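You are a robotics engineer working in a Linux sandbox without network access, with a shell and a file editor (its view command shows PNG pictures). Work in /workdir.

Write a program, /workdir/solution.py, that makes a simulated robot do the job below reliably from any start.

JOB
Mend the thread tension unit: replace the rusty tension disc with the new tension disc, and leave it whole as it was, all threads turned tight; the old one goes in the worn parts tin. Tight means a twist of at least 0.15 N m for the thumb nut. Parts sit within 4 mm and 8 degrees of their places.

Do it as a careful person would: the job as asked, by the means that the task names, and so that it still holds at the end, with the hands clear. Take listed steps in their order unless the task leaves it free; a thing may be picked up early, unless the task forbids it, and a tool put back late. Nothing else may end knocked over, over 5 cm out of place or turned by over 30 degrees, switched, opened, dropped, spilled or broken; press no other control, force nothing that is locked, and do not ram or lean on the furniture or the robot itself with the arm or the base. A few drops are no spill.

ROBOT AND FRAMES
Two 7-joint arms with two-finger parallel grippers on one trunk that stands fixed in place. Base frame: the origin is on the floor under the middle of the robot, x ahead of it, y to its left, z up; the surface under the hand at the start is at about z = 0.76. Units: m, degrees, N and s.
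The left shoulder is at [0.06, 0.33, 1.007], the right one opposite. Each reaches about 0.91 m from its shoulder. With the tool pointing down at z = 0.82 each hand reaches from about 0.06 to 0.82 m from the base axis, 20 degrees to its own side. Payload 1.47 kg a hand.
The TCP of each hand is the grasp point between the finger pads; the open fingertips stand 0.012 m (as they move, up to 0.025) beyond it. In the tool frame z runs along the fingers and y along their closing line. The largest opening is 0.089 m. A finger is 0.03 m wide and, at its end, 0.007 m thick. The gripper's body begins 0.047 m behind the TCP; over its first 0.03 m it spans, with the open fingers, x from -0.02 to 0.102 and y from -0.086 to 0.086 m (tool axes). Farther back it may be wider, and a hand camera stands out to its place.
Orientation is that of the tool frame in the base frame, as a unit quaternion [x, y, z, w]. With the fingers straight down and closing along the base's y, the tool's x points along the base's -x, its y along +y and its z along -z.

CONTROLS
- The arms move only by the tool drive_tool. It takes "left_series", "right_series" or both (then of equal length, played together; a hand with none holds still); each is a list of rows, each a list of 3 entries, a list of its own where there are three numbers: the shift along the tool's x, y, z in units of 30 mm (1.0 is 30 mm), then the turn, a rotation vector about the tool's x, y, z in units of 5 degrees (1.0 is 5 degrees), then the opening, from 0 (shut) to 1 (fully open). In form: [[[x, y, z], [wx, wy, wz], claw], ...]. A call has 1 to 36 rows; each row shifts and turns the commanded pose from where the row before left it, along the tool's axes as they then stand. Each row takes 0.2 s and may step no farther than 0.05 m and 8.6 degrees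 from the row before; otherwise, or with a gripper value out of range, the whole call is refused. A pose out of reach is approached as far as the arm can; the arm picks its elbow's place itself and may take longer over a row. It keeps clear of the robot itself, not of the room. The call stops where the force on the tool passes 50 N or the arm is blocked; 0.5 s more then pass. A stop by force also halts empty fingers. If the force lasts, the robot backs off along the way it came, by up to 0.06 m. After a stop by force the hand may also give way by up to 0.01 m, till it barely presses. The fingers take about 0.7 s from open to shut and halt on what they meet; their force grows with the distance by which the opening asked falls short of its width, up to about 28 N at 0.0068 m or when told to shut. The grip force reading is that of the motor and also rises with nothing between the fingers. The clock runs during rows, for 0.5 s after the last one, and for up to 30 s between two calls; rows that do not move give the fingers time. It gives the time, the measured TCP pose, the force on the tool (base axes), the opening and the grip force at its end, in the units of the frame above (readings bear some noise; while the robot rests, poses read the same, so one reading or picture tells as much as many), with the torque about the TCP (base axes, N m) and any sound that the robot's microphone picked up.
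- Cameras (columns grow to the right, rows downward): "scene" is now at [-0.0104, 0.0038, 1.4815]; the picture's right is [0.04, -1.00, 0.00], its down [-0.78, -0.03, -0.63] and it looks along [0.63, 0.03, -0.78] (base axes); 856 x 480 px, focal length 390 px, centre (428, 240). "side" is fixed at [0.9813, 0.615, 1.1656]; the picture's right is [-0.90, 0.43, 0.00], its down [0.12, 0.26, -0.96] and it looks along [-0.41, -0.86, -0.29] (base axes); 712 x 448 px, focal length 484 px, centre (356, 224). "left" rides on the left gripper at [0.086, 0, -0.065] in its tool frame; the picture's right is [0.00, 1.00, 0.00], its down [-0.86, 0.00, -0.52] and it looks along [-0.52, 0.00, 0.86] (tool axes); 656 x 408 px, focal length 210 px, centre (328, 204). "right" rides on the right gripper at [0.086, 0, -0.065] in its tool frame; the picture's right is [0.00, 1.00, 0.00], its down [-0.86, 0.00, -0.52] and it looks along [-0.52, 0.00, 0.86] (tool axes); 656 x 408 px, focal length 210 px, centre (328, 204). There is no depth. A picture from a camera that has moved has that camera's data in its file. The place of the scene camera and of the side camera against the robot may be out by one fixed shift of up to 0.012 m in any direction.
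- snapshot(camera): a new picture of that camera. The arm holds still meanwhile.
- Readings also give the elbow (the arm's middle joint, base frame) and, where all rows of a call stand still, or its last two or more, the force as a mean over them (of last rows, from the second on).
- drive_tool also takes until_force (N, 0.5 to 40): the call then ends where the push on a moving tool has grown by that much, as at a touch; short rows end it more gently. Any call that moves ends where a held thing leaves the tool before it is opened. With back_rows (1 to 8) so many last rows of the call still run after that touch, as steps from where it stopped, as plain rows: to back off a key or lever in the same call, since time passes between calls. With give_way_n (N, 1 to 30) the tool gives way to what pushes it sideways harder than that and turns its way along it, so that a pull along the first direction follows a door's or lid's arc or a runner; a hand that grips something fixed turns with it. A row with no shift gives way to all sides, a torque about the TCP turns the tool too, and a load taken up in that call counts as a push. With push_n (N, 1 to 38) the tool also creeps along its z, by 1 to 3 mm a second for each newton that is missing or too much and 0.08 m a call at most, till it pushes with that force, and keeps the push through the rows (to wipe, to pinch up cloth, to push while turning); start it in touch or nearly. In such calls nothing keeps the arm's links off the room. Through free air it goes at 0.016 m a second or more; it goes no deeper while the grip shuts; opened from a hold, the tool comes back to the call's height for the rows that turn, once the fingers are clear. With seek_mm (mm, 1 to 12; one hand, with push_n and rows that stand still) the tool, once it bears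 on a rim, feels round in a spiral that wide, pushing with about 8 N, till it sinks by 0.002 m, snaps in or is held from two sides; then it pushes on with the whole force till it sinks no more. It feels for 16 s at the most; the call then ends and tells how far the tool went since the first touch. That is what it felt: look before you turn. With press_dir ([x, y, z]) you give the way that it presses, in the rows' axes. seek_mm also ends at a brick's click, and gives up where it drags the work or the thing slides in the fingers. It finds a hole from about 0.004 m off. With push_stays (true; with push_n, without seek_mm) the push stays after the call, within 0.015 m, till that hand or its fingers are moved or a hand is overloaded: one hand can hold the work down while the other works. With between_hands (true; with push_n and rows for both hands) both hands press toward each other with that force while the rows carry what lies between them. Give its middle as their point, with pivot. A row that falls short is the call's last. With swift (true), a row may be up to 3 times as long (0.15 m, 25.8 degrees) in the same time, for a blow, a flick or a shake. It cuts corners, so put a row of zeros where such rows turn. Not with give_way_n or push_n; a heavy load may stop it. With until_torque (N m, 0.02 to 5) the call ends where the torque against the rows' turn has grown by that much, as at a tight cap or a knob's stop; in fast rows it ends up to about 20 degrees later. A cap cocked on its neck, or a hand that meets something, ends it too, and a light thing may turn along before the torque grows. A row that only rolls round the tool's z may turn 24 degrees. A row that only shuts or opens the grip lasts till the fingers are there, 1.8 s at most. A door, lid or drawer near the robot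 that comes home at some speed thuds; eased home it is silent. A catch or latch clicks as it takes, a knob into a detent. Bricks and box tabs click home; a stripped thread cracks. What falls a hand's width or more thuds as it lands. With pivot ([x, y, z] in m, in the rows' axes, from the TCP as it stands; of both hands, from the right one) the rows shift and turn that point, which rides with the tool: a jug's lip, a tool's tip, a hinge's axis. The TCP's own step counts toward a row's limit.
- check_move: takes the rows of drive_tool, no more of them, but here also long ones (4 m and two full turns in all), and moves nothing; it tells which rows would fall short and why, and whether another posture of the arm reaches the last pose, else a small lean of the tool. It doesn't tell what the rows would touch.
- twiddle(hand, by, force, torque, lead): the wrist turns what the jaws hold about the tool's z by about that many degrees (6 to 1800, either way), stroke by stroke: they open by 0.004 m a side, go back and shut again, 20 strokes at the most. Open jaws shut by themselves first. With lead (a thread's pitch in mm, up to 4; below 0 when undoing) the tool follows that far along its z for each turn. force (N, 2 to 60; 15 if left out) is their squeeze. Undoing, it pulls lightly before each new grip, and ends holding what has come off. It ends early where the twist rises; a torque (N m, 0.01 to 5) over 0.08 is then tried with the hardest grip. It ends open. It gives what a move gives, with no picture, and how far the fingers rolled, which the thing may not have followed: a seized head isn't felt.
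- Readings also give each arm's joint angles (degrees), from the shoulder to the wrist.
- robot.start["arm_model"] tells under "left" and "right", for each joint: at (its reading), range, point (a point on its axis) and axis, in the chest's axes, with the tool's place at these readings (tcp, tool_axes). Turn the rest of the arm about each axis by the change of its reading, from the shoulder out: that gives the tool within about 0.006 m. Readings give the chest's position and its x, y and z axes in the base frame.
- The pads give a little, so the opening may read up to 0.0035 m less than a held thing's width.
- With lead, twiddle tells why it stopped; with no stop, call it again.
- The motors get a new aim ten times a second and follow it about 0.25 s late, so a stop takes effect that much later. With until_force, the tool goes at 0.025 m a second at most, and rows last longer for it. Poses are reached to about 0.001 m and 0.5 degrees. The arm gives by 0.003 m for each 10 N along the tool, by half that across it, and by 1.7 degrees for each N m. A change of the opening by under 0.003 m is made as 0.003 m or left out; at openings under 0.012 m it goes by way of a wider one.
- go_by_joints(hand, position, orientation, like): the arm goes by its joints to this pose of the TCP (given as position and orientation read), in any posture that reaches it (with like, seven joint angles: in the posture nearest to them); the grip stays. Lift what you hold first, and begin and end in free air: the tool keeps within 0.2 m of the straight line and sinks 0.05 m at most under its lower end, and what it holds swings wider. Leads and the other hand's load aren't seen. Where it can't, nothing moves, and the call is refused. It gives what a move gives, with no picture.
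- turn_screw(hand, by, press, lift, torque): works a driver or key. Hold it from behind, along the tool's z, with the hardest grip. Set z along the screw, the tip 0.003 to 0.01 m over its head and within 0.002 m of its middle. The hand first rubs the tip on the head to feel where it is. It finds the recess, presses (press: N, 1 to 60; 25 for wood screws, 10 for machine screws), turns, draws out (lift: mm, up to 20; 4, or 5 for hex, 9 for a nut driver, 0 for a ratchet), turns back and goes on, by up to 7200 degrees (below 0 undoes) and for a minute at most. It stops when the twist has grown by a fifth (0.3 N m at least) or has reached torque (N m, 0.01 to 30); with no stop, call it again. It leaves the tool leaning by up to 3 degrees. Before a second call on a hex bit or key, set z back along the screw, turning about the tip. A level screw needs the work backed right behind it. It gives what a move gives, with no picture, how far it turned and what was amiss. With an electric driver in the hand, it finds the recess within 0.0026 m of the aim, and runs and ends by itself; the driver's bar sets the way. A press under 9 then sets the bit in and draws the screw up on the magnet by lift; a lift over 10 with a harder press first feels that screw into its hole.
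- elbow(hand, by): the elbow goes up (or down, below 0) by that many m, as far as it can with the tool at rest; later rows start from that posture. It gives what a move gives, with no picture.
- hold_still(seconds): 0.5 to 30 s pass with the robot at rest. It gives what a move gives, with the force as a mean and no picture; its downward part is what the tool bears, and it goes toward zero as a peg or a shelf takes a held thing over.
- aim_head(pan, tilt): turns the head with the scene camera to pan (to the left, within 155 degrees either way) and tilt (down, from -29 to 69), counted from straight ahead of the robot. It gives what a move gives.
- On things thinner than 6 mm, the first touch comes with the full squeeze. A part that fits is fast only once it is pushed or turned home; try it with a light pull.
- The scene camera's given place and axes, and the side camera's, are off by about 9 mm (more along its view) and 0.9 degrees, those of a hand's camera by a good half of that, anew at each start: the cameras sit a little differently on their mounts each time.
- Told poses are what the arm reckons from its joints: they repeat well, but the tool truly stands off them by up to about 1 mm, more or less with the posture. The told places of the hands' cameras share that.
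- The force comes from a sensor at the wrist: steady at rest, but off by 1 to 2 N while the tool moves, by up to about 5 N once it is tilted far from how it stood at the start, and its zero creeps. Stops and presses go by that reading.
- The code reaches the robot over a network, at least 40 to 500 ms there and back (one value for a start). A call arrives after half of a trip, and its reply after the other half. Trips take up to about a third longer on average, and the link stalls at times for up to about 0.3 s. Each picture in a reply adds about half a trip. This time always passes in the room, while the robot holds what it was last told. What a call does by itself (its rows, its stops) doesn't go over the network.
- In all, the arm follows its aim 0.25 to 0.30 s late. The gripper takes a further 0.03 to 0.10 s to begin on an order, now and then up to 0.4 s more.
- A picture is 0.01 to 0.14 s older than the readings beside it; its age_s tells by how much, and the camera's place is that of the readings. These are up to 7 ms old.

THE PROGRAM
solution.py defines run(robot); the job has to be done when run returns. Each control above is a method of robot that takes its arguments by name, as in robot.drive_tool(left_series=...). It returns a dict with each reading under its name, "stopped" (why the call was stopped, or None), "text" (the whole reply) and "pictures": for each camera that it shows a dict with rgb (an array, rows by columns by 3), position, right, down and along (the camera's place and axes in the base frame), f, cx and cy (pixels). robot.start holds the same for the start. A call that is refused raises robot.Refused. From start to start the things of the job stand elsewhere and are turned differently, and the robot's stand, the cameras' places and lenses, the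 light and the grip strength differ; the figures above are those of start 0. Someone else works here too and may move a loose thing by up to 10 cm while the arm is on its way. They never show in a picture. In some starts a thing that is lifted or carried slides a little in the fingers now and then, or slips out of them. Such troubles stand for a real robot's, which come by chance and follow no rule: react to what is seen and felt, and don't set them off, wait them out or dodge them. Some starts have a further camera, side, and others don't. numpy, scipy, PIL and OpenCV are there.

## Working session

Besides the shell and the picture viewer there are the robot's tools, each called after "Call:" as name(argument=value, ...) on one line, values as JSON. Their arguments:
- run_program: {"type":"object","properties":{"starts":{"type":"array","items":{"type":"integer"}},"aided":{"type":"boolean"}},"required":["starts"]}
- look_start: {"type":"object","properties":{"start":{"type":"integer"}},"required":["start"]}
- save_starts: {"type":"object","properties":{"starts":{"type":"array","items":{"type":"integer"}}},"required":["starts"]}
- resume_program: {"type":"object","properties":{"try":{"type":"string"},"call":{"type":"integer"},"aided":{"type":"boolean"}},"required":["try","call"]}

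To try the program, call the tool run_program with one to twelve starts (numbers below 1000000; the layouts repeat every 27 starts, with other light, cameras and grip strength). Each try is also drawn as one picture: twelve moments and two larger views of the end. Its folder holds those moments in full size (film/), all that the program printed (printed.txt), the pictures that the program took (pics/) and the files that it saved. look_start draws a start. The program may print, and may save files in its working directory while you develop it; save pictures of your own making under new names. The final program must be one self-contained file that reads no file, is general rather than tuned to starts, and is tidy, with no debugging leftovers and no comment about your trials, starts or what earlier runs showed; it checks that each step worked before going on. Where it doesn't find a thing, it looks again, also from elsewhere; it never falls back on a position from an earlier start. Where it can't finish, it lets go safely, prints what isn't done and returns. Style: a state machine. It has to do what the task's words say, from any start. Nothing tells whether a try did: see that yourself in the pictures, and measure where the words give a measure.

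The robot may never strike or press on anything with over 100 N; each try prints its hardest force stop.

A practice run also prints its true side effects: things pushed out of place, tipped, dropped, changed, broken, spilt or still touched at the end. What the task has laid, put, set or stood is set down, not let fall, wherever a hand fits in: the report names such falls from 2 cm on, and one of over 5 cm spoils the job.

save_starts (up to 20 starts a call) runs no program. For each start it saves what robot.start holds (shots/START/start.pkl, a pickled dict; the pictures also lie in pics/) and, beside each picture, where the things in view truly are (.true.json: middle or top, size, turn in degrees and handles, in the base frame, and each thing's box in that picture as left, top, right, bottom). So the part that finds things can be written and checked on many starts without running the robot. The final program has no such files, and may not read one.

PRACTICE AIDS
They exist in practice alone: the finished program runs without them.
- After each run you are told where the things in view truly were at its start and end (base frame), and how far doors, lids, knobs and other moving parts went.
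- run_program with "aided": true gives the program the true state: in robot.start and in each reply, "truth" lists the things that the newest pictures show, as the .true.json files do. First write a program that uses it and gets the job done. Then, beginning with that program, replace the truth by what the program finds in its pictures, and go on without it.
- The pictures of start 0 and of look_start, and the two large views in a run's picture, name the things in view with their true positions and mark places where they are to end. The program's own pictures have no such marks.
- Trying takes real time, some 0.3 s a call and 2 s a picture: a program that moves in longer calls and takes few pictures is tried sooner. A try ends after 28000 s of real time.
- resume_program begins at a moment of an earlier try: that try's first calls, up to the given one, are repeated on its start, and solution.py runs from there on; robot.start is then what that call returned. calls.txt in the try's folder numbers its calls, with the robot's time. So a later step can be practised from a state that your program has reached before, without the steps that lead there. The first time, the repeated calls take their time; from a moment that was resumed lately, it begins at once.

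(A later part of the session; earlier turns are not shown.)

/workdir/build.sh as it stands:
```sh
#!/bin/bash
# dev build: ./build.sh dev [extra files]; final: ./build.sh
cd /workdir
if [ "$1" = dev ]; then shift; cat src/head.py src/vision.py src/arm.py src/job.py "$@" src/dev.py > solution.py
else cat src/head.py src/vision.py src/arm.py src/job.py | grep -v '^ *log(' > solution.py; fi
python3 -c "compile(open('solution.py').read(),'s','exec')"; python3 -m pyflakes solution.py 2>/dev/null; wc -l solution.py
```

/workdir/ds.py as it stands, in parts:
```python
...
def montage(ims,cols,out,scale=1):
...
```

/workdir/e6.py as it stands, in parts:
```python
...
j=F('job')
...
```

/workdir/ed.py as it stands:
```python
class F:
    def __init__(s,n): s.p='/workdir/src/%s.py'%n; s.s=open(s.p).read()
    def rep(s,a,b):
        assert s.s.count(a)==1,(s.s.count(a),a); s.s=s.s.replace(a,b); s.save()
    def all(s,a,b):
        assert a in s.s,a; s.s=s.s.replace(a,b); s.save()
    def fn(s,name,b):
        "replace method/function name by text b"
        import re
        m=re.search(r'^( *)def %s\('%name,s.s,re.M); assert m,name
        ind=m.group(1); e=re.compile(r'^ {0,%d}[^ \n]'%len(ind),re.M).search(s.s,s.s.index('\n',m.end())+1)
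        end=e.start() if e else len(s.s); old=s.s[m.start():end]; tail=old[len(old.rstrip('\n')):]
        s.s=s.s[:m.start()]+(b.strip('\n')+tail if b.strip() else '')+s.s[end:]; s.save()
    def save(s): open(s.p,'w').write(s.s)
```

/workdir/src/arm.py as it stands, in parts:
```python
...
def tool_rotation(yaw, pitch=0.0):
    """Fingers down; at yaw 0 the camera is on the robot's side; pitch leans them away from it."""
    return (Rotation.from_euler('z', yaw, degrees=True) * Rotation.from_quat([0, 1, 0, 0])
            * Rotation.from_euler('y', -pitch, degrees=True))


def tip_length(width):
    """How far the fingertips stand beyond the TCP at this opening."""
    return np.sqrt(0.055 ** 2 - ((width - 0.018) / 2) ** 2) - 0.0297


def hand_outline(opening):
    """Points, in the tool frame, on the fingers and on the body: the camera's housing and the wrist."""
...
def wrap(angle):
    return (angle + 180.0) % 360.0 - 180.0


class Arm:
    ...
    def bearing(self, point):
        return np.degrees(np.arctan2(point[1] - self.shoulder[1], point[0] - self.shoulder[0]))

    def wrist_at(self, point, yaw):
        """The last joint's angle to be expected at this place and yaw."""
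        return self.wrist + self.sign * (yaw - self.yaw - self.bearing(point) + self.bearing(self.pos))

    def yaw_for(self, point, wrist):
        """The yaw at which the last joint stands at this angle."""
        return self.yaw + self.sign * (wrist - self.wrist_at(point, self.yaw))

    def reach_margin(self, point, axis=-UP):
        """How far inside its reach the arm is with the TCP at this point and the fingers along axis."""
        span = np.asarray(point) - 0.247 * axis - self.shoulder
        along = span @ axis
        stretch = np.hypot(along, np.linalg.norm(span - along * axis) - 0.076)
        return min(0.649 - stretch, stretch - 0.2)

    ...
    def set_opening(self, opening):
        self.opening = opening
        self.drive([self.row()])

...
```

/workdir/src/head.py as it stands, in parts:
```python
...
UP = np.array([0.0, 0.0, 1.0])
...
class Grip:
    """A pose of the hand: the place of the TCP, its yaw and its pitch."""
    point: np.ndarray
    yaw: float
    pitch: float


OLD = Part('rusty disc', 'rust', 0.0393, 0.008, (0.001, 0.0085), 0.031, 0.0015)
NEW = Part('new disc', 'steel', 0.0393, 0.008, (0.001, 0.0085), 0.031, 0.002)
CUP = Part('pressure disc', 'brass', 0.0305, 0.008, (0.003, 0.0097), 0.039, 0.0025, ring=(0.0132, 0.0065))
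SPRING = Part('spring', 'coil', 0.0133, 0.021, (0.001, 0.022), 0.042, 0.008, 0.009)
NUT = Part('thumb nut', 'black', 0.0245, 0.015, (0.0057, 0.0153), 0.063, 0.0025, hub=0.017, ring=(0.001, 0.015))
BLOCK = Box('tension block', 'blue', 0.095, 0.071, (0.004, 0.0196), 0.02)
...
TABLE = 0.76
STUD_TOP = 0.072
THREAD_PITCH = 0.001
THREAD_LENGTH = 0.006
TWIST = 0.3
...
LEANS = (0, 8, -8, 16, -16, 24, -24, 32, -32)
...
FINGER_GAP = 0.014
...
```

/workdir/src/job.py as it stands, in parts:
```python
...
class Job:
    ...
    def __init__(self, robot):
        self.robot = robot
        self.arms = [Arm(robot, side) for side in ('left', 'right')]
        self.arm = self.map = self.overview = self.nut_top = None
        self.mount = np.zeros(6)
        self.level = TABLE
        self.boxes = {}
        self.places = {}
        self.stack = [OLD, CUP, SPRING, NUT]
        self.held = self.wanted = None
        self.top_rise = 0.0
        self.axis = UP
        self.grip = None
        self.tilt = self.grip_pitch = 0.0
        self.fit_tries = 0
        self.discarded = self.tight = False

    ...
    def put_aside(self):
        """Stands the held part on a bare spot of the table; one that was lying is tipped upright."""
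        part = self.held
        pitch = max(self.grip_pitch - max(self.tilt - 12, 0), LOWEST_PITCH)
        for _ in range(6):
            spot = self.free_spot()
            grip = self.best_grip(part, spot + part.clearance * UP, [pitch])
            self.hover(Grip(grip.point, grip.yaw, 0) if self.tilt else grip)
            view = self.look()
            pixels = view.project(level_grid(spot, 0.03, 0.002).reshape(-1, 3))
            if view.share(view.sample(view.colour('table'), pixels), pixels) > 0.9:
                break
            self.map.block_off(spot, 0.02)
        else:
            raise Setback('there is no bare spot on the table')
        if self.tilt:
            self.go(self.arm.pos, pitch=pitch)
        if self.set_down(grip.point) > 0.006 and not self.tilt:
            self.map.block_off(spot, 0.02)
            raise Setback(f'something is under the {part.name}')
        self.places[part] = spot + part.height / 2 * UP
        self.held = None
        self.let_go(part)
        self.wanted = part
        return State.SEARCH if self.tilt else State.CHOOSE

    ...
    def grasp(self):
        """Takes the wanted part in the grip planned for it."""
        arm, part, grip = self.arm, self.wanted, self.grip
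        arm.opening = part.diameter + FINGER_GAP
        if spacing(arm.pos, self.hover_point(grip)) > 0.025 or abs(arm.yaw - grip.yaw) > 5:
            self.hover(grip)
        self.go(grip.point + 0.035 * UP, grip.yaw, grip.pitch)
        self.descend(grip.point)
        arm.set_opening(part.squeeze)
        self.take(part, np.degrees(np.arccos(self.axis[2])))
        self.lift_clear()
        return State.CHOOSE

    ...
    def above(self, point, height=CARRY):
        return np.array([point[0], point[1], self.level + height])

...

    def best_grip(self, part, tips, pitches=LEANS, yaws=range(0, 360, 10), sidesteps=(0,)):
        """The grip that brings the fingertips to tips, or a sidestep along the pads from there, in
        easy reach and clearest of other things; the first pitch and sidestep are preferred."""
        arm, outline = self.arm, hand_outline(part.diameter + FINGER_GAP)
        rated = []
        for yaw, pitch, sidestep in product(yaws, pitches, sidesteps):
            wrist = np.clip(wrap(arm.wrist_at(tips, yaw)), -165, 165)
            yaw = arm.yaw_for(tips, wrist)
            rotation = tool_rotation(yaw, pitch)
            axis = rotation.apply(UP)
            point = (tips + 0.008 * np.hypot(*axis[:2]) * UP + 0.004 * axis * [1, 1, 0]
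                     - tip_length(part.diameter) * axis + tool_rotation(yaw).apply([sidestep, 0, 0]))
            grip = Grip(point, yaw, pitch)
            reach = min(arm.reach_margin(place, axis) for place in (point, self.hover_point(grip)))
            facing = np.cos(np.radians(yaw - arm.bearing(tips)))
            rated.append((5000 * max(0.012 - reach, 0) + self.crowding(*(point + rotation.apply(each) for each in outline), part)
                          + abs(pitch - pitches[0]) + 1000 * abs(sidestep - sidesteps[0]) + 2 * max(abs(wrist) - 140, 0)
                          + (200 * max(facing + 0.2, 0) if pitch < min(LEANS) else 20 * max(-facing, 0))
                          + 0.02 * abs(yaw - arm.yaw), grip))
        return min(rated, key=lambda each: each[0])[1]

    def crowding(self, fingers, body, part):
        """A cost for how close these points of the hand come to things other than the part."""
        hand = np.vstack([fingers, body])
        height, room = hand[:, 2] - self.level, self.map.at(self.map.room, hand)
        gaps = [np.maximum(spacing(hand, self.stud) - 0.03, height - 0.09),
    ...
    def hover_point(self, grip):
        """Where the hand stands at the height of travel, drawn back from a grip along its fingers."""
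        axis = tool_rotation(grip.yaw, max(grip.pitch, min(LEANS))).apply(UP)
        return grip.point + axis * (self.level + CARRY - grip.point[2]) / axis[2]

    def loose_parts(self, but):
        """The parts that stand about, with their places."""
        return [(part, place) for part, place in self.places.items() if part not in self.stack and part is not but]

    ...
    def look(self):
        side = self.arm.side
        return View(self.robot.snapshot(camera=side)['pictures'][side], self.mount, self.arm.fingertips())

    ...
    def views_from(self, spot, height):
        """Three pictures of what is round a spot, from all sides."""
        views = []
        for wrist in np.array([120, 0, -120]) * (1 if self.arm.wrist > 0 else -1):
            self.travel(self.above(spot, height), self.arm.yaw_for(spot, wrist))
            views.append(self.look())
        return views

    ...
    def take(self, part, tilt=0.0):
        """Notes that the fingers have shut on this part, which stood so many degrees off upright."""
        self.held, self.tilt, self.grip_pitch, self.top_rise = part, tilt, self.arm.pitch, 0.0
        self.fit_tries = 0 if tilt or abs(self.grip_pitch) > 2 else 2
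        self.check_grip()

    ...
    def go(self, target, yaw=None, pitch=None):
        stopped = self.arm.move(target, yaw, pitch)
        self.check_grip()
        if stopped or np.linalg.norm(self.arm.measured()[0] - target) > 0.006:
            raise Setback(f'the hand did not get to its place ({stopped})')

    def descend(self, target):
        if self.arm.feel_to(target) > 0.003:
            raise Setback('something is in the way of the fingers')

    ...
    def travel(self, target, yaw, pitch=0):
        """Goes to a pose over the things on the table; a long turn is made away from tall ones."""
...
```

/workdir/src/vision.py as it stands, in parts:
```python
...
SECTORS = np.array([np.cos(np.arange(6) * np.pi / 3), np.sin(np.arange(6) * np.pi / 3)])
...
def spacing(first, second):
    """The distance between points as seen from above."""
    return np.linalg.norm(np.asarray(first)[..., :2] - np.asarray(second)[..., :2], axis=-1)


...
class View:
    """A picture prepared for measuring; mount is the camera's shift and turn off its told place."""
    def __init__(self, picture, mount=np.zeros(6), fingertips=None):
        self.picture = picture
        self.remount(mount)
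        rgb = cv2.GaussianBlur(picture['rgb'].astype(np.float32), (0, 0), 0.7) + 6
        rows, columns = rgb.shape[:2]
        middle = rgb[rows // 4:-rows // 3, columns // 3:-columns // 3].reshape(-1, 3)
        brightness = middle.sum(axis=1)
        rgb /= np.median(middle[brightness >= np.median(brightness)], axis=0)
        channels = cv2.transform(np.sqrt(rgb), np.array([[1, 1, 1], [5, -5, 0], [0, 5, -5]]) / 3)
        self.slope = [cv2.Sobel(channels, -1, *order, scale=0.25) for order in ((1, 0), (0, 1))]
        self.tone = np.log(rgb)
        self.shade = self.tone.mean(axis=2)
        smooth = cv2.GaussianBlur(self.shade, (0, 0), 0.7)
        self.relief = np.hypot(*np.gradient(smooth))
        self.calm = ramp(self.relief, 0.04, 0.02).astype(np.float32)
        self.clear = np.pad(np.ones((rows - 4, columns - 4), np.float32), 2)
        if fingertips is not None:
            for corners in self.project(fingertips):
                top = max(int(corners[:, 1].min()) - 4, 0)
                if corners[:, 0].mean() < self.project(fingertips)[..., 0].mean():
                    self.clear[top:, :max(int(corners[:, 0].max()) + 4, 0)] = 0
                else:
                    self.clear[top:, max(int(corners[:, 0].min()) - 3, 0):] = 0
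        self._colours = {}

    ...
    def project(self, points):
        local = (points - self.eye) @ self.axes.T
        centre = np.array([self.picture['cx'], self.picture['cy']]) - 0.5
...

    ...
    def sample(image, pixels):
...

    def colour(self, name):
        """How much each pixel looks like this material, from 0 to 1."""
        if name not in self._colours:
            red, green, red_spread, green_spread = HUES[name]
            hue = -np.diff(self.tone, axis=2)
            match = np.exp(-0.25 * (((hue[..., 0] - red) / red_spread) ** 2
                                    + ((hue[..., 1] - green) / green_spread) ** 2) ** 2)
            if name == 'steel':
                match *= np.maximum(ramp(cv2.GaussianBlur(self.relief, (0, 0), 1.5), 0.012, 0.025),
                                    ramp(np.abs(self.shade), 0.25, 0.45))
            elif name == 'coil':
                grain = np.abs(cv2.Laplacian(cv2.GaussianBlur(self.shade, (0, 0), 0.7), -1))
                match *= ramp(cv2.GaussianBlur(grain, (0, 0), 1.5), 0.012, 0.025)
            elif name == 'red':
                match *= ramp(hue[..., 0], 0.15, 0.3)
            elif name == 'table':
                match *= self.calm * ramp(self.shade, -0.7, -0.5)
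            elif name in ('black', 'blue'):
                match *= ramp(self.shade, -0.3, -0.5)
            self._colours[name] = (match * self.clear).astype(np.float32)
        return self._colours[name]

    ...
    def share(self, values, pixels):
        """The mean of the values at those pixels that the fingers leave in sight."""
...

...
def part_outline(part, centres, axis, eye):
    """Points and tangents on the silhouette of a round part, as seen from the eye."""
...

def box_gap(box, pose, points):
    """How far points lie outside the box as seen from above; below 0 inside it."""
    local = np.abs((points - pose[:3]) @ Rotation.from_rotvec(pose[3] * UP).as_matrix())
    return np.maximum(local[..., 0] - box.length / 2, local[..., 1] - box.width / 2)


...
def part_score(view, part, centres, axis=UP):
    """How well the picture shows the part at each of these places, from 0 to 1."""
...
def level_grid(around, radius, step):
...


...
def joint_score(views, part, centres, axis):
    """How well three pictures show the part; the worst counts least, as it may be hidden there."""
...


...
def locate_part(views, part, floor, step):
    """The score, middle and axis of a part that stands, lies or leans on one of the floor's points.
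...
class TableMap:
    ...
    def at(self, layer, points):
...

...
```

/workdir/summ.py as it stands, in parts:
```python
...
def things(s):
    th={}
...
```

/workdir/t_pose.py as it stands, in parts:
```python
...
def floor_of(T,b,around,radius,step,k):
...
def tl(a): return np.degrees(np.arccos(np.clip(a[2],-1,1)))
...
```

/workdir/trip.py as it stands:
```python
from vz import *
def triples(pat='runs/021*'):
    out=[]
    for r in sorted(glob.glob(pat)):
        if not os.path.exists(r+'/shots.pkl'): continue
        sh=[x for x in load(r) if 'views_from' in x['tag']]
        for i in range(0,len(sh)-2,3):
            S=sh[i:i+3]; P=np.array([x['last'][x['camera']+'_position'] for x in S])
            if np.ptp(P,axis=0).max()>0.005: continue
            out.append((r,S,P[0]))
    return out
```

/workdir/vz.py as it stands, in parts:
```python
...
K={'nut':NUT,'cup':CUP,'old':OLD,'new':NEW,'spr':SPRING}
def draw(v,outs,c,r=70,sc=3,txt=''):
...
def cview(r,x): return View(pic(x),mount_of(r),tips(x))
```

View /tmp/m.png

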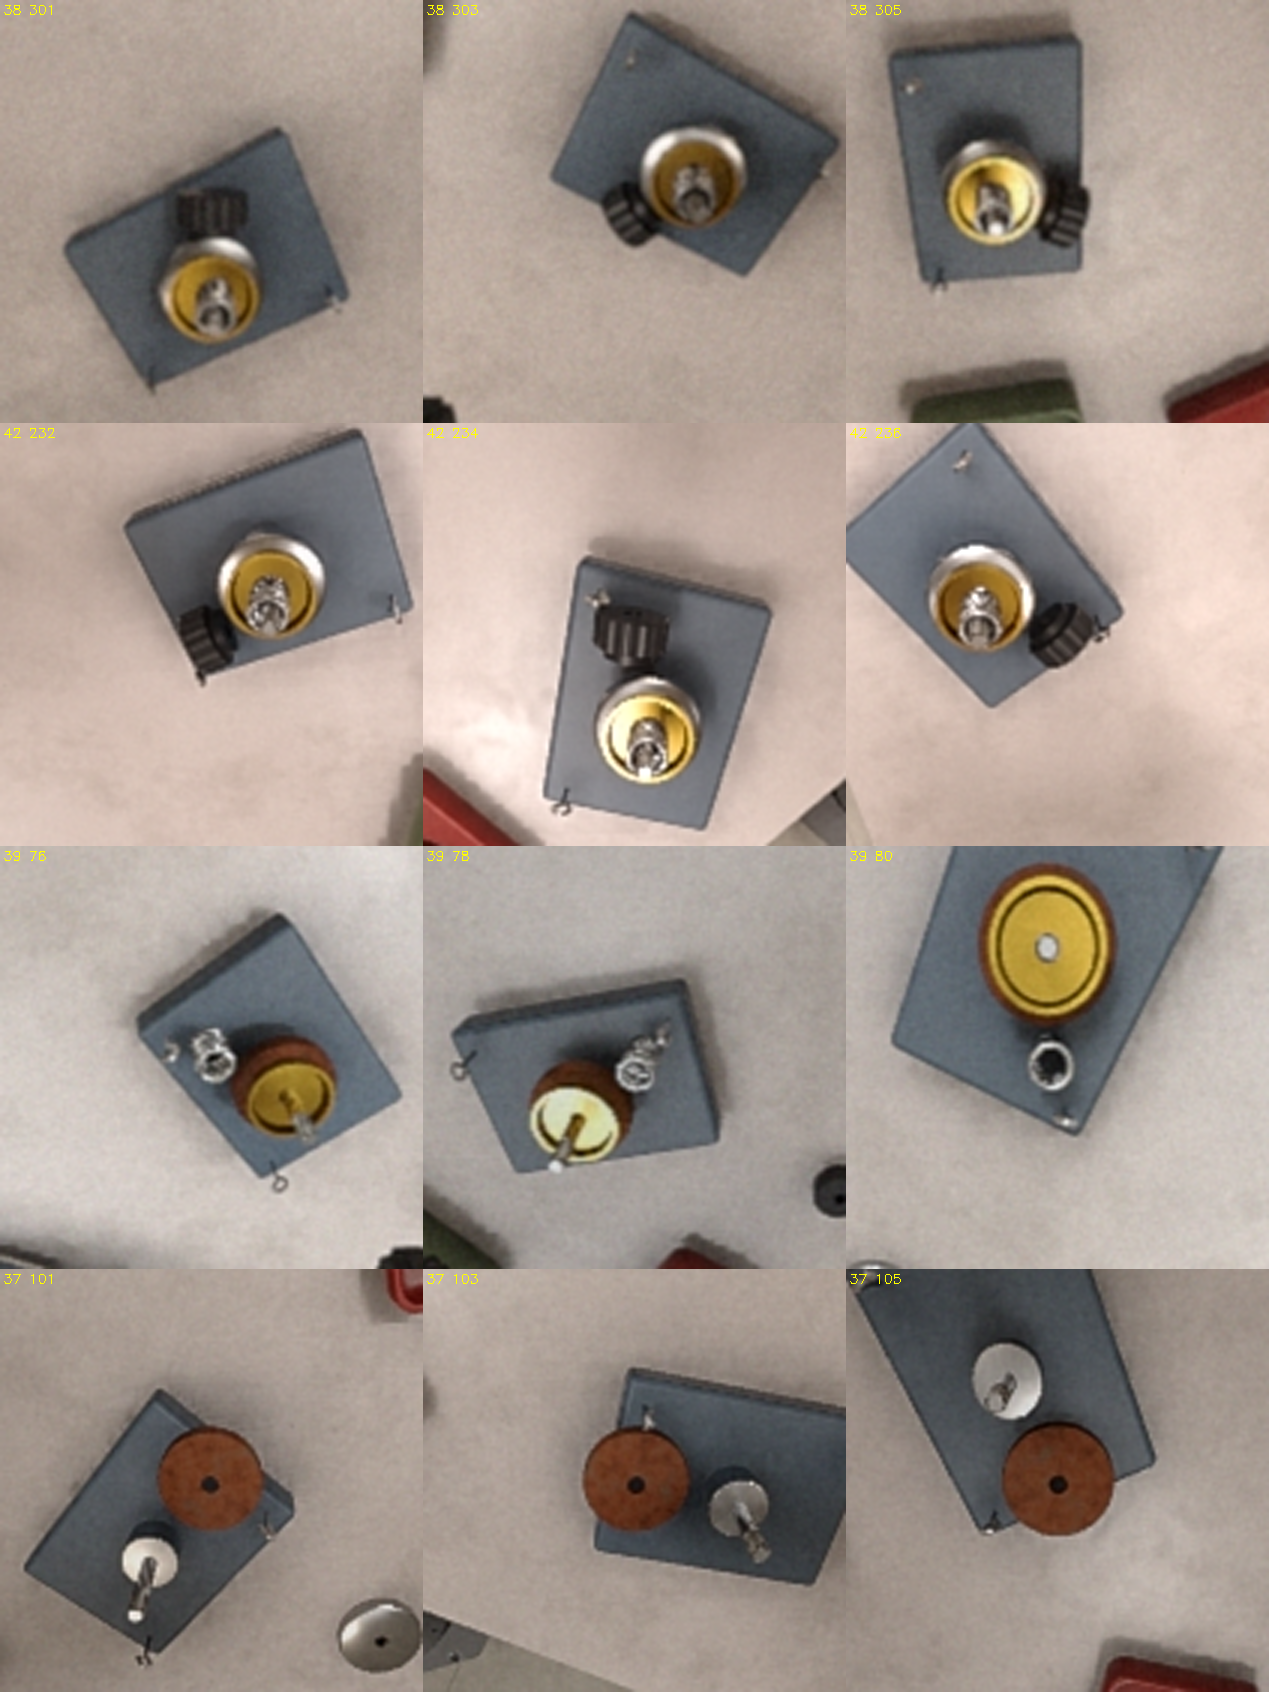

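```bash
cd /workdir; cat > /tmp/a.py <<'E'
import sys; sys.path.insert(0,'/workdir')
from trip import *
def parts(view, part, centres, axis):
    points, tangents = part_outline(part, centres, axis, view.eye)
    support, outer = view.support(points, tangents, centres)
    spokes = points[..., ::2, :] - np.asarray(centres)[..., None, :]
    inner = view.project(np.concatenate([points[..., ::2, :] - share * spokes for share in (0.25, 0.6)], -2))
    colour = view.share(view.sample(view.colour(part.colour), inner), inner)
    calm = view.share(view.sample(view.calm, outer), outer)
    lighter = np.percentile(view.sample(view.shade, inner), 70, -1) - np.median(view.sample(view.shade, outer), -1)
    hue=-np.diff(view.sample(view.tone,inner),axis=-1)
    return 'sup %.2f col %.2f calm %.2f lighter %.2f hue %s'%(support,colour,calm,lighter,np.median(hue,0).round(2))
ims=[]
for pat,n,k in (('runs/023_start38',305,'nut'),('runs/023_start42',236,'nut'),('runs/023_start39',80,'spr')):
    for r,S,P in triples(pat):
        if S[-1]['n']==n:
            T=S[-1]['truth'][k]; c=np.array(T['centre']); print(T)
            vs=[cview(r,x) for x in S]
            axes=[UP] if k=='spr' else [np.array([np.cos(a),np.sin(a),0]) for a in np.radians(np.arange(0,360,10))]
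            g=level_grid(c,0.002,0.0005).reshape(-1,3)
            s,a,p=max(((joint_score(vs,K[k],g,a).max(),a,g[joint_score(vs,K[k],g,a).argmax()]) for a in axes),key=lambda e:e[0])
            print(pat,s,a.round(2),(p-c).round(4))
            for v in vs:
                print('   ',parts(v,K[k],p,a),'%.2f'%part_score(v,K[k],p,a))
                ims.append(draw(v,[part_outline(K[k],p,a,v.eye)[0]],c,r=35,sc=5))
                v2=View.__new__(View); v2.__dict__=dict(v.__dict__); v2.picture=dict(v.picture,rgb=(np.dstack([v.colour(K[k].colour)]*3)*255).astype('u1'))
                ims.append(draw(v2,[part_outline(K[k],p,a,v.eye)[0]],c,r=35,sc=5))
montage(ims,6,'/tmp/m.png',0.8)
E
python3 /tmp/a.py
```

```text
{'name': 'thumb nut', 'centre': [0.704, -0.125, 0.793], 'size': [0.026, 0.026, 0.015], 'yaw': 61.0, 'tilt': 95, 'foot_top_z': [0.775, 0.811]}
runs/023_start38 0.5238618066236317 [-0.77  0.64  0.  ] [-0.001   0.0005  0.    ]
    sup 0.60 col 0.86 calm 0.36 lighter -0.44 hue [-0.02 -0.03] 0.33
    sup 0.74 col 0.91 calm 0.53 lighter -0.67 hue [-0.01 -0.01] 0.59
    sup 0.69 col 0.86 calm 0.54 lighter -1.01 hue [0.01 0.02] 0.56
{'name': 'thumb nut', 'centre': [0.546, 0.015, 0.793], 'size': [0.026, 0.026, 0.015], 'yaw': 35.0, 'tilt': 90, 'foot_top_z': [0.779, 0.807]}
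runs/023_start42 0.5285409095767268 [ 0.64 -0.77  0.  ] [0.001 0.001 0.   ]
    sup 0.84 col 0.94 calm 0.46 lighter -1.10 hue [0.02 0.  ] 0.60
    sup 0.67 col 0.99 calm 0.32 lighter -0.51 hue [ 0.02 -0.01] 0.41
    sup 0.65 col 0.97 calm 0.42 lighter -0.66 hue [ 0.01 -0.  ] 0.52
{'name': 'tension spring', 'centre': [0.609, 0.023, 0.79], 'size': [0.014, 0.014, 0.021], 'yaw': 178.0, 'tilt': 180, 'foot_top_z': [0.78, 0.801]}
runs/023_start39 0.5538933835395647 [0. 0. 1.] [-0.0015 -0.0015  0.    ]
    sup 0.92 col 0.98 calm 0.31 lighter 0.37 hue [-0.03 -0.01] 0.55
    sup 0.45 col 0.97 calm 0.45 lighter 0.30 hue [-0.03 -0.01] 0.44
    sup 0.90 col 0.94 calm 0.44 lighter 0.26 hue [-0.03 -0.02] 0.61
```

View /tmp/m.png

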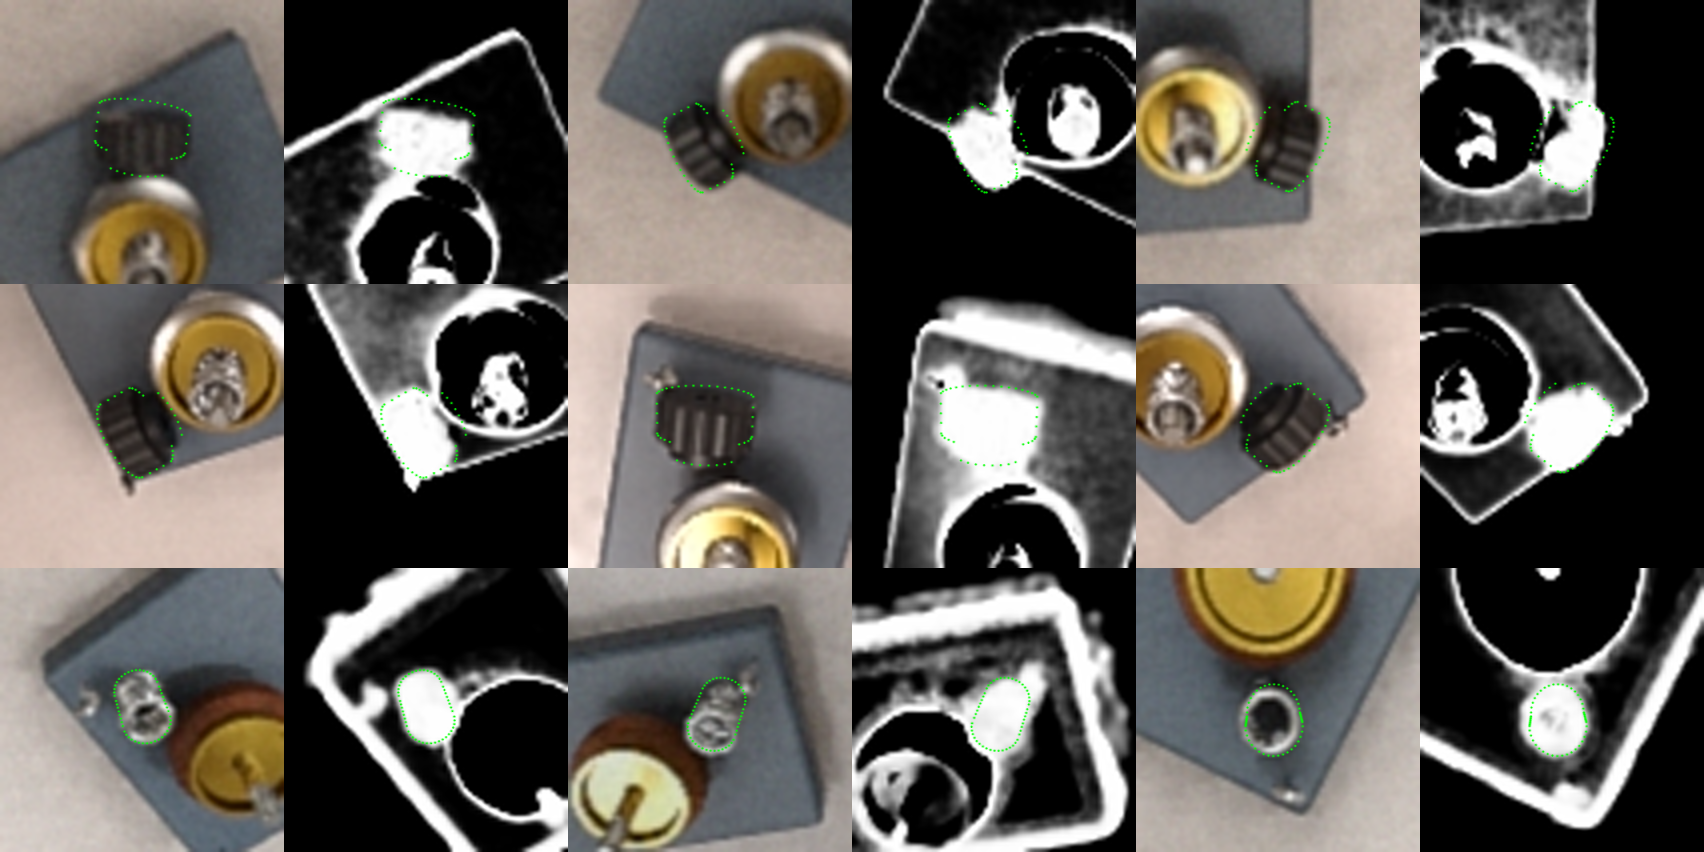

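```bash
cd /workdir; cat > t_blk.py <<'E'
from t_pose import *
def excuse(v,b):
    R=Rotation.from_rotvec(b[3]*UP)
    corners=b[:3]+R.apply(list(product((-0.048,0.048),(-0.036,0.036),(0,0.02))))
    ring=np.c_[0.02*SECTORS.T,np.zeros(6)]
    pts=np.vstack([corners,b[:3]+ring+0.045*UP,b[:3]+0.072*UP])
    m=np.zeros(v.calm.shape,'u1'); cv2.fillConvexPoly(m,cv2.convexHull(v.project(pts).round().astype(np.int32)),1)
    v.calm=np.maximum(v.calm,LEVEL*cv2.dilate(m,np.ones((9,9))).astype('f4'))
LEVEL=float(sys.argv[3])
for r,S,P in triples(sys.argv[1]):
    close=P[2]<0.9
    if close!=(sys.argv[2]=='close'): continue
    T=S[-1]['truth']; b=np.r_[T['blk']['centre'][:2],TABLE,np.radians(T['blk']['yaw'])]
    if spacing(P,b)>(0.075 if close else 0.05): continue
    vs=[cview(r,x) for x in S]; ws=[cview(r,x) for x in S]
    for v in ws: excuse(v,b)
    out=[]
    for k,part in K.items():
        c=np.array(T[k]['centre'])
        if spacing(c,b)<0.01: continue
        fl=floor_of(T,b,b,0.07,0.0015 if close else 0.002,k); fl=fl[box_gap(BLOCK,b,fl)<0.02]
        true=box_gap(BLOCK,b,c)<0.03
        res=[locate_part(x,part,fl,18 if close else 30) for x in (vs,ws)]
        out.append('%s %s'%(k,'TRUE(t%d z%d)'%(T[k]['tilt'],1000*c[2]) if true else '')+' '.join('%.2f'%s+(' t%d e%d'%(tl(a),1000*np.linalg.norm(p-c)) if true and s else '') for s,p,a in res))
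    print(r[5:],S[-1]['n'],' | '.join(out),flush=True)
E
(timeout 560 python3 t_blk.py 'runs/02[123]*' close 0.8 | awk '{k=$1} c[k]++<7' > /tmp/c.txt &) ; timeout 560 python3 t_blk.py 'runs/02[123]*' rough 0.8 | awk '{k=$1} c[k]++<4' > /tmp/r.txt; cat /tmp/c.txt; echo; cat /tmp/r.txt
```

```text
021_start1 86 nut TRUE(t0 z767)0.76 t29 e5 0.84 t29 e5 | new 0.38 0.43
021_start4 115 nut 0.15 0.17 | new 0.40 0.43 | spr TRUE(t90 z767)0.67 t90 e2 0.71 t90 e2
023_start30 135 nut 0.15 0.16 | cup 0.00 0.00 | old 0.48 0.50 | new 0.38 0.42 | spr 0.34 0.37
023_start30 163 nut 0.15 0.16 | cup 0.00 0.00 | old 0.50 0.53 | new 0.38 0.42 | spr 0.35 0.37
023_start30 193 nut 0.14 0.15 | cup 0.00 0.00 | old 0.49 0.52 | new 0.36 0.40 | spr 0.36 0.39
023_start30 214 nut 0.15 0.16 | cup 0.00 0.00 | new 0.38 0.40 | spr 0.30 0.32
023_start36 231 nut 0.13 0.15 | old 0.00 0.00 | spr 0.33 0.38
023_start37 131 nut 0.16 0.18 | cup 0.00 0.00 | old TRUE(t0 z784)0.76 t0 e1 0.90 t0 e1 | new 0.35 0.36 | spr 0.30 0.34
023_start37 157 nut 0.16 0.17 | cup 0.00 0.00 | old TRUE(t0 z784)0.74 t0 e1 0.89 t0 e1 | new 0.35 0.36 | spr 0.31 0.37
023_start37 183 nut 0.15 0.17 | cup 0.00 0.00 | old TRUE(t0 z784)0.75 t0 e1 0.89 t0 e1 | new 0.36 0.38 | spr 0.29 0.33
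023_start37 209 nut 0.15 0.16 | cup 0.00 0.00 | old TRUE(t0 z784)0.75 t0 e1 0.89 t0 e1 | new 0.36 0.38 | spr 0.30 0.33
023_start38 219 nut 0.17 0.19 | old 0.00 0.00 | spr TRUE(t0 z770)0.31 t59 e89 0.39 t0 e75
023_start38 278 nut 0.14 0.17 | old 0.00 0.00
023_start38 305 nut TRUE(t95 z793)0.49 t90 e4 0.66 t90 e4 | old 0.00 0.00
023_start38 317 nut TRUE(t95 z793)0.48 t90 e4 0.66 t90 e4 | old 0.00 0.00
023_start39 104 nut 0.16 0.19 | new 0.41 0.44 | spr TRUE(t180 z790)0.52 t0 e2 0.78 t0 e2
023_start42 181 nut 0.15 0.20 | cup TRUE(t0 z784)0.67 t0 e1 0.95 t0 e1 | old 0.00 0.00 | spr 0.35 0.48
023_start42 236 nut TRUE(t90 z793)0.50 t90 e2 0.69 t90 e2 | old 0.00 0.00
023_start44 187 nut 0.13 0.15 | cup 0.00 0.00 | old 0.00 0.00 | new 0.38 0.41 | spr 0.34 0.39
023_start45 197 nut 0.15 0.18 | cup 0.00 0.00 | old 0.00 0.00 | spr 0.36 0.46
023_start45 273 nut 0.15 0.17 | old 0.00 0.00
023_start45 303 nut 0.12 0.16 | old 0.00 0.00
```

```bash
cd /workdir; cat > /tmp/a.py <<'E'
import sys; sys.path.insert(0,'/workdir')
from trip import *
ims=[]
for pat,n,k in (('runs/023_start37',111,'old'),('runs/023_start39',80,'spr')):
    for r,S,P in triples(pat):
        if S[-1]['n']==n:
            for x in S:
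                T=x['truth']['blk']; R=Rotation.from_euler('z',T['yaw'],degrees=True); c=np.r_[T['centre'][:2],TABLE]
                v=cview(r,x)
                pts=c+R.apply(list(product((-0.039,0.039),(-0.027,0.027),(0.02,0.03,0.04))))
                ims.append(draw(v,[pts],c+0.02*UP,r=85,sc=3,txt='%s %d'%(pat[-2:],x['n'])))
montage(ims,3,'/tmp/m.png')
E
python3 /tmp/a.py
```

```text
(no output)
```

View /tmp/m.png

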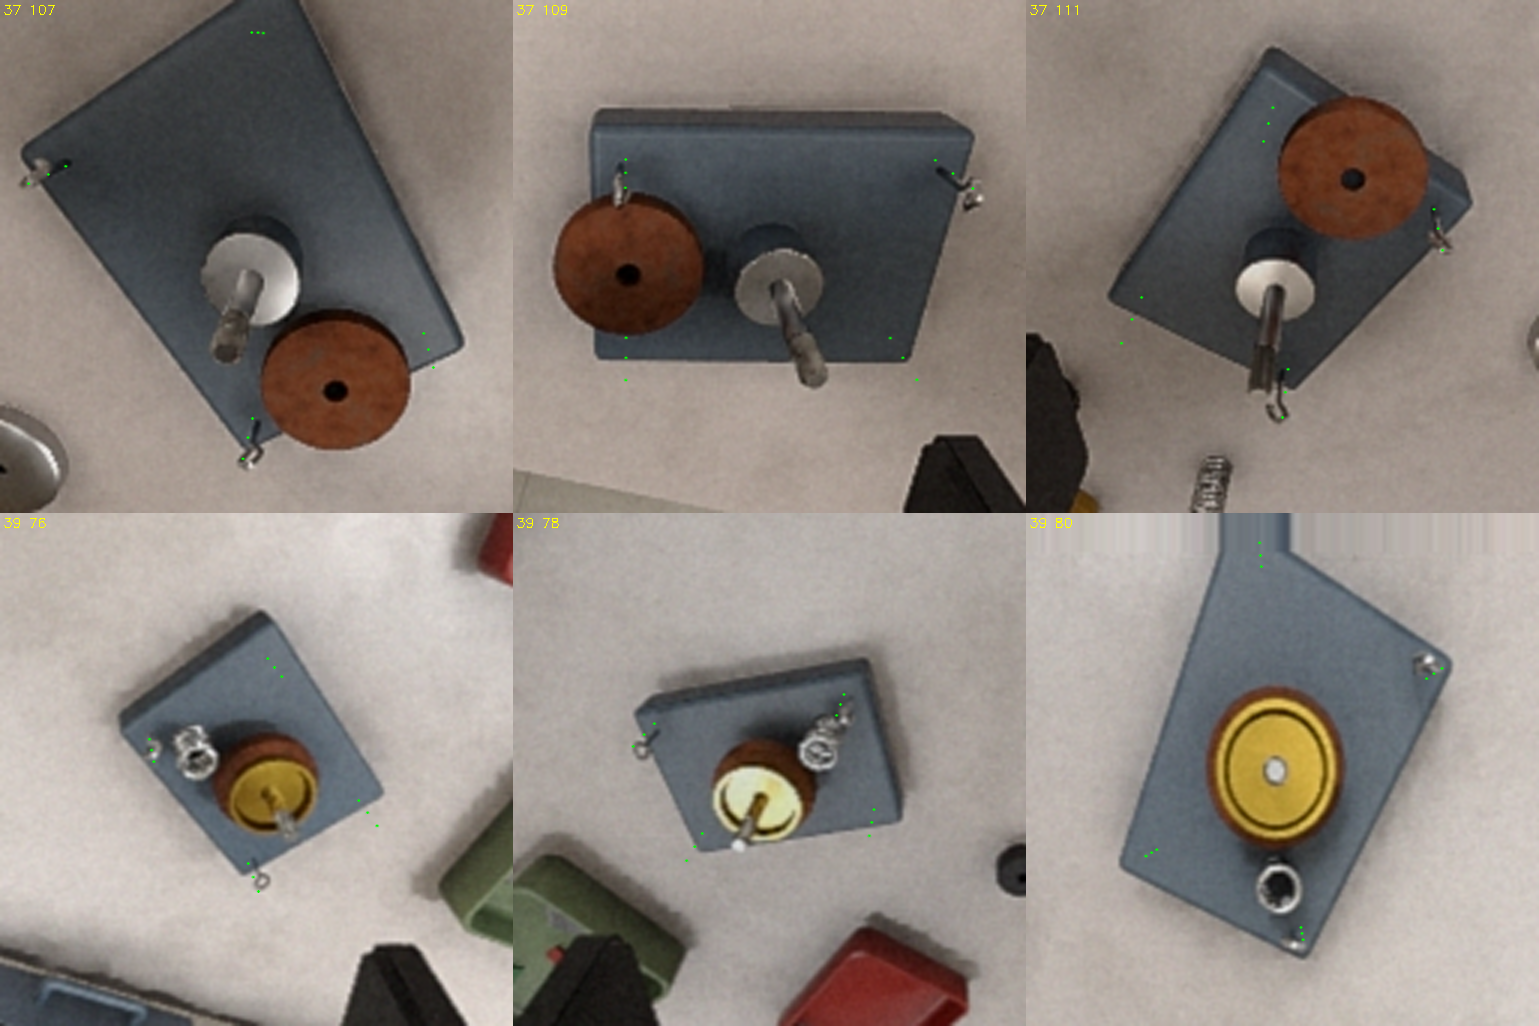

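```bash
cd /workdir; cat > /tmp/e.py <<'E'
import sys; sys.path.insert(0,'/workdir')
from ed import F
h=F('head'); v=F('vision'); j=F('job')
h.rep("STUD_TOP = 0.072\n","STUD_TOP = 0.072\nEYELET = (0.04, 0.025, 0.042)\n")
v.rep('''    def colour(self, name):''','''    def expect_edges(self, points):
        """Edges within the hull of these points belong to a known thing, and count little as clutter."""
        known = np.zeros(self.calm.shape, np.float32)
        cv2.fillConvexPoly(known, cv2.convexHull(self.project(points).round().astype(np.int32)), 0.8)
        self.calm = np.maximum(self.calm, cv2.dilate(known, np.ones((9, 9))))

    def colour(self, name):''')
v.rep('''def box_gap(box, pose, points):''','''def corners(pose, half_length, half_width):
    """The four corners of a level rectangle round a pose."""
    local = list(product((-half_length, half_length), (-half_width, half_width), [0]))
    return pose[:3] + Rotation.from_rotvec(pose[3] * UP).apply(local)


def box_gap(box, pose, points):''')
v.rep('''            for corners in self.project(fingertips):
                top = max(int(corners[:, 1].min()) - 4, 0)
                if corners[:, 0].mean() < self.project(fingertips)[..., 0].mean():
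                    self.clear[top:, :max(int(corners[:, 0].max()) + 4, 0)] = 0
                else:
                    self.clear[top:, max(int(corners[:, 0].min()) - 3, 0):] = 0''','''            for tip in self.project(fingertips):
                top = max(int(tip[:, 1].min()) - 4, 0)
                if tip[:, 0].mean() < self.project(fingertips)[..., 0].mean():
                    self.clear[top:, :max(int(tip[:, 0].max()) + 4, 0)] = 0
                else:
                    self.clear[top:, max(int(tip[:, 0].min()) - 3, 0):] = 0''')
j.rep('''        views = []
        for wrist in np.array([120, 0, -120]) * (1 if self.arm.wrist > 0 else -1):
            self.travel(self.above(spot, height), self.arm.yaw_for(spot, wrist))
            views.append(self.look())
''','''        foot = corners(self.boxes[BLOCK], BLOCK.length / 2, BLOCK.width / 2)
        views = []
        for wrist in np.array([120, 0, -120]) * (1 if self.arm.wrist > 0 else -1):
            self.travel(self.above(spot, height), self.arm.yaw_for(spot, wrist))
            views.append(self.look())
            views[-1].expect_edges(np.vstack([foot, foot + BLOCK.floor * UP, self.stud + STUD_TOP * UP]))
''')
j.fn('crowding','''
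    def posts(self, but):
        """The place, radius and height of each slender thing that the hand has to keep off."""
        widest = max(part.diameter for part in [NUT, *self.stack])
        posts = [(self.stud, widest / 2, SPRING.seat + 0.005), (self.stud, NUT.diameter / 2, STUD_TOP + 0.012)]
        posts += [(place, 0.004, EYELET[2]) for place in corners(self.boxes[BLOCK], *EYELET[:2])]
        return posts + [(place, part.diameter / 2, 0.02) for part, place in self.loose_parts(but)]

    def crowding(self, fingers, body, posts):
        """A cost for how close these points of the hand come to things."""
        hand = np.vstack([fingers, body])
        height, room = hand[:, 2] - self.level, self.map.at(self.map.room, hand)
        gaps = [np.maximum(spacing(hand, self.stud) - 0.03, height - 0.09)[len(fingers):],
                np.maximum(room - 0.005, height - 0.035)[len(fingers):]]
        gaps += [np.maximum(spacing(hand, place) - radius, height - top) - 0.005 for place, radius, top in posts]
        for box, pose in self.boxes.items():
            gap = box_gap(box, pose, hand)
            gaps.append(np.maximum((np.abs(gap) if box.hollow else gap) - 0.005, height - box.rim[1] - 0.001))
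        gaps = np.concatenate(gaps)
        near_things = np.maximum(0.015 - room, 0)[height < 0.04]
        near_tall = np.maximum(0.04 - self.map.at(self.map.berth, hand), 0)
        return (5000 * np.maximum(-gaps, 0).sum() + 100 * np.maximum(0.012 - gaps, 0).sum()
                + 100 * near_things.sum() + 30 * near_tall.sum())
''')
j.fn('best_grip','''
    def best_grip(self, part, tips, pitches=LEANS, yaws=range(0, 360, 10), sidesteps=(0,)):
        """The grip that brings the fingertips to tips, or a sidestep along the pads from there, in
        easy reach and clearest of other things; the first pitch and sidestep are preferred."""
        arm, outline, posts = self.arm, hand_outline(part.diameter + FINGER_GAP), self.posts(part)
        rated = []
        for yaw, pitch, sidestep in product(yaws, pitches, sidesteps):
            wrist = np.clip(wrap(arm.wrist_at(tips, yaw)), -165, 165)
            yaw = arm.yaw_for(tips, wrist)
            rotation = tool_rotation(yaw, pitch)
            axis = rotation.apply(UP)
            point = (tips + 0.008 * np.hypot(*axis[:2]) * UP + 0.004 * axis * [1, 1, 0]
                     - tip_length(part.diameter) * axis + tool_rotation(yaw).apply([sidestep, 0, 0]))
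            grip = Grip(point, yaw, pitch)
            reach = min(arm.reach_margin(place, axis) for place in (point, self.hover_point(grip)))
            facing = np.cos(np.radians(yaw - arm.bearing(tips)))
            costs = (self.crowding(*(point + rotation.apply(points) for points in outline), posts),
                     5000 * max(0.012 - reach, 0),
                     2 * max(abs(wrist) - 140, 0) + 0.02 * abs(yaw - arm.yaw),
                     200 * max(facing + 0.2, 0) if pitch < min(LEANS) else 20 * max(-facing, 0),
                     abs(pitch - pitches[0]) + 1000 * abs(sidestep - sidesteps[0]),
                     150 * sum(grip.likeness(failed) for failed in self.failed_grips))
            rated.append((sum(costs), grip))
        return min(rated, key=lambda each: each[0])[1]
''')
h.rep('''    yaw: float
    pitch: float
''','''    yaw: float
    pitch: float

    def likeness(self, other):
        """From 0 to 1: how nearly the fingers take the same place in both grips."""
        apart = [*(self.point - other.point) / 0.008, np.sin(np.radians(self.yaw - other.yaw)) / 0.4,
                 (self.pitch - other.pitch) / 15]
        return np.exp(-np.sum(np.square(apart)))
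''')
j.rep("        self.grip = None\n","        self.grip, self.failed_grips = None, []\n")
j.rep('''        self.go(grip.point + 0.035 * UP, grip.yaw, grip.pitch)
        self.descend(grip.point)
        arm.set_opening(part.squeeze)
        self.take(part, np.degrees(np.arccos(self.axis[2])))
''','''        self.failed_grips.append(grip)
        self.go(grip.point + 0.035 * UP, grip.yaw, grip.pitch)
        self.descend(grip.point)
        arm.set_opening(part.squeeze)
        self.take(part, np.degrees(np.arccos(self.axis[2])))
        self.failed_grips.clear()
''')
E
python3 /tmp/e.py; ./build.sh dev; for s in 30 35 45 39; do echo == $s; cat runs/023_start$s/printed.txt | cut -c1-200; done; python3 ev.py runs/023_start{30,35,45}
```

```text
1512 solution.py
== 30
DISCARD: the rusty disc is not in the fingers
GRASP: something is in the way of the fingers
GRASP: something is in the way of the fingers
GRASP: the rusty disc is not in the fingers
DISCARD: the rusty disc is not in the fingers
GRASP: the rusty disc is not in the fingers
DISCARD: the rusty disc is not in the fingers
FIT: the new disc is not in the fingers
FIT: the pressure disc is not in the fingers
GRASP: the spring is not in the fingers
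The tension unit is mended.
== 35
TAKE_OFF: the pressure disc is not in the fingers
GRASP: the pressure disc is not in the fingers
GRASP: the pressure disc is not in the fingers
The tension unit is mended.
== 45
PUT_ASIDE: the thumb nut is not in the fingers
PUT_ASIDE: the spring is not in the fingers
TAKE_OFF: the rusty disc is not in the fingers
FIT: the pressure disc is not in the fingers
SCREW_DOWN: the thumb nut is not between the fingers
FIT: the thumb nut is not in the fingers
FIT: the thumb nut does not go over the stud
FIT: the thumb nut does not go over the stud
FIT: the thumb nut is not in the fingers
FIT: the thumb nut is not in the fingers
The tension unit is mended.
== 39
TAKE_OFF: the hand is held back
PUT_ASIDE: the spring is not in the fingers
Stopped: the spring is nowhere to be seen. Not done: put the rusty disc in the tin, fit the new disc, fit the pressure disc, fit the spring, fit the thumb nut, tighten the thumb nut.
== 023_start30 The tension unit is mended.
  95 INJECT new disc 3
  98 recover
  107 old r0.84 e0 c0.88 [0, 0, 0] tilt 0 true 0 z764 blk d79
  120 recover
  135 old r0.92 e1 c0.91 [0, -1, 0] tilt 0 true 0 z764 blk d79
  148 recover
  163 old r0.94 e1 c0.93 [0, 0, 0] tilt 0 true 0 z764 blk d79
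  175 INJECT new disc 0
  178 recover
  193 old r0.93 e0 c0.92 [0, 0, 0] tilt 0 true 0 z764 blk d79
  215 INJECT new disc 4
  218 recover
  232 old r0.72 e0 c0.75 [0, 0, 0] tilt 0 true 180 z764 blk d61
  244 INJECT new disc 3
  247 recover
  261 old r0.74 e2 c0.76 [-1, 0, 0] tilt 0 true 180 z764 blk d61
  272 INJECT new disc 1
  275 recover
  289 old r0.69 e0 c0.66 [0, 0, 0] tilt 0 true 180 z784 blk d34
  328 INJECT new disc 0
  331 recover
  349 INJECT pressure disc 0
  352 recover
  366 INJECT spring 1
  369 recover
  377 spr r0.71 e4 c0.77 [0, 0, 0] tilt 0 true 0 z770 blk d169
  390 INJECT spring 9
== 023_start35 The tension unit is mended.
  75 INJECT pressure disc 1
  78 recover
  129 INJECT pressure disc 4
  132 recover
  139 cup r1.03 e2 c1.00 [-1, -1, 0] tilt 0 true 0 z764 blk d136
  149 recover
  157 cup r0.89 e2 c0.96 [0, -2, 0] tilt 0 true 0 z764 blk d195
== 023_start45 The tension unit is mended.
  52 INJECT thumb nut 1
  55 recover
  62 nut r0.79 e2 c0.89 [0, -3, 1] tilt 0 true 0 z767 blk d58
  86 INJECT spring 1
  89 recover
  97 spr r0.80 e2 c0.80 [-1, -2, 1] tilt 0 true 0 z770 blk d186
  128 recover
  178 INJECT pressure disc 1
  181 recover
  197 cup r0.79 e4 c0.77 [-1, -2, 0] tilt 0 true 0 z764 blk d123
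  229 INJECT spring 6
  258 recover
  273 nut r0.79 e1 c0.96 [-1, -2, 1] tilt 0 true 180 z767 blk d170
  284 INJECT thumb nut 2
  287 recover
  303 nut r1.06 e2 c1.00 [1, -2, 1] tilt 0 true 180 z767 blk d97
  323 recover
  331 recover
  344 INJECT thumb nut 0
  347 recover
  361 nut r1.05 e2 c1.02 [0, -2, 1] tilt 0 true 180 z767 blk d125
  371 INJECT thumb nut 0
  374 recover
  388 nut r0.99 e1 c1.00 [-1, -2, 1] tilt 0 true 0 z767 blk d127
```

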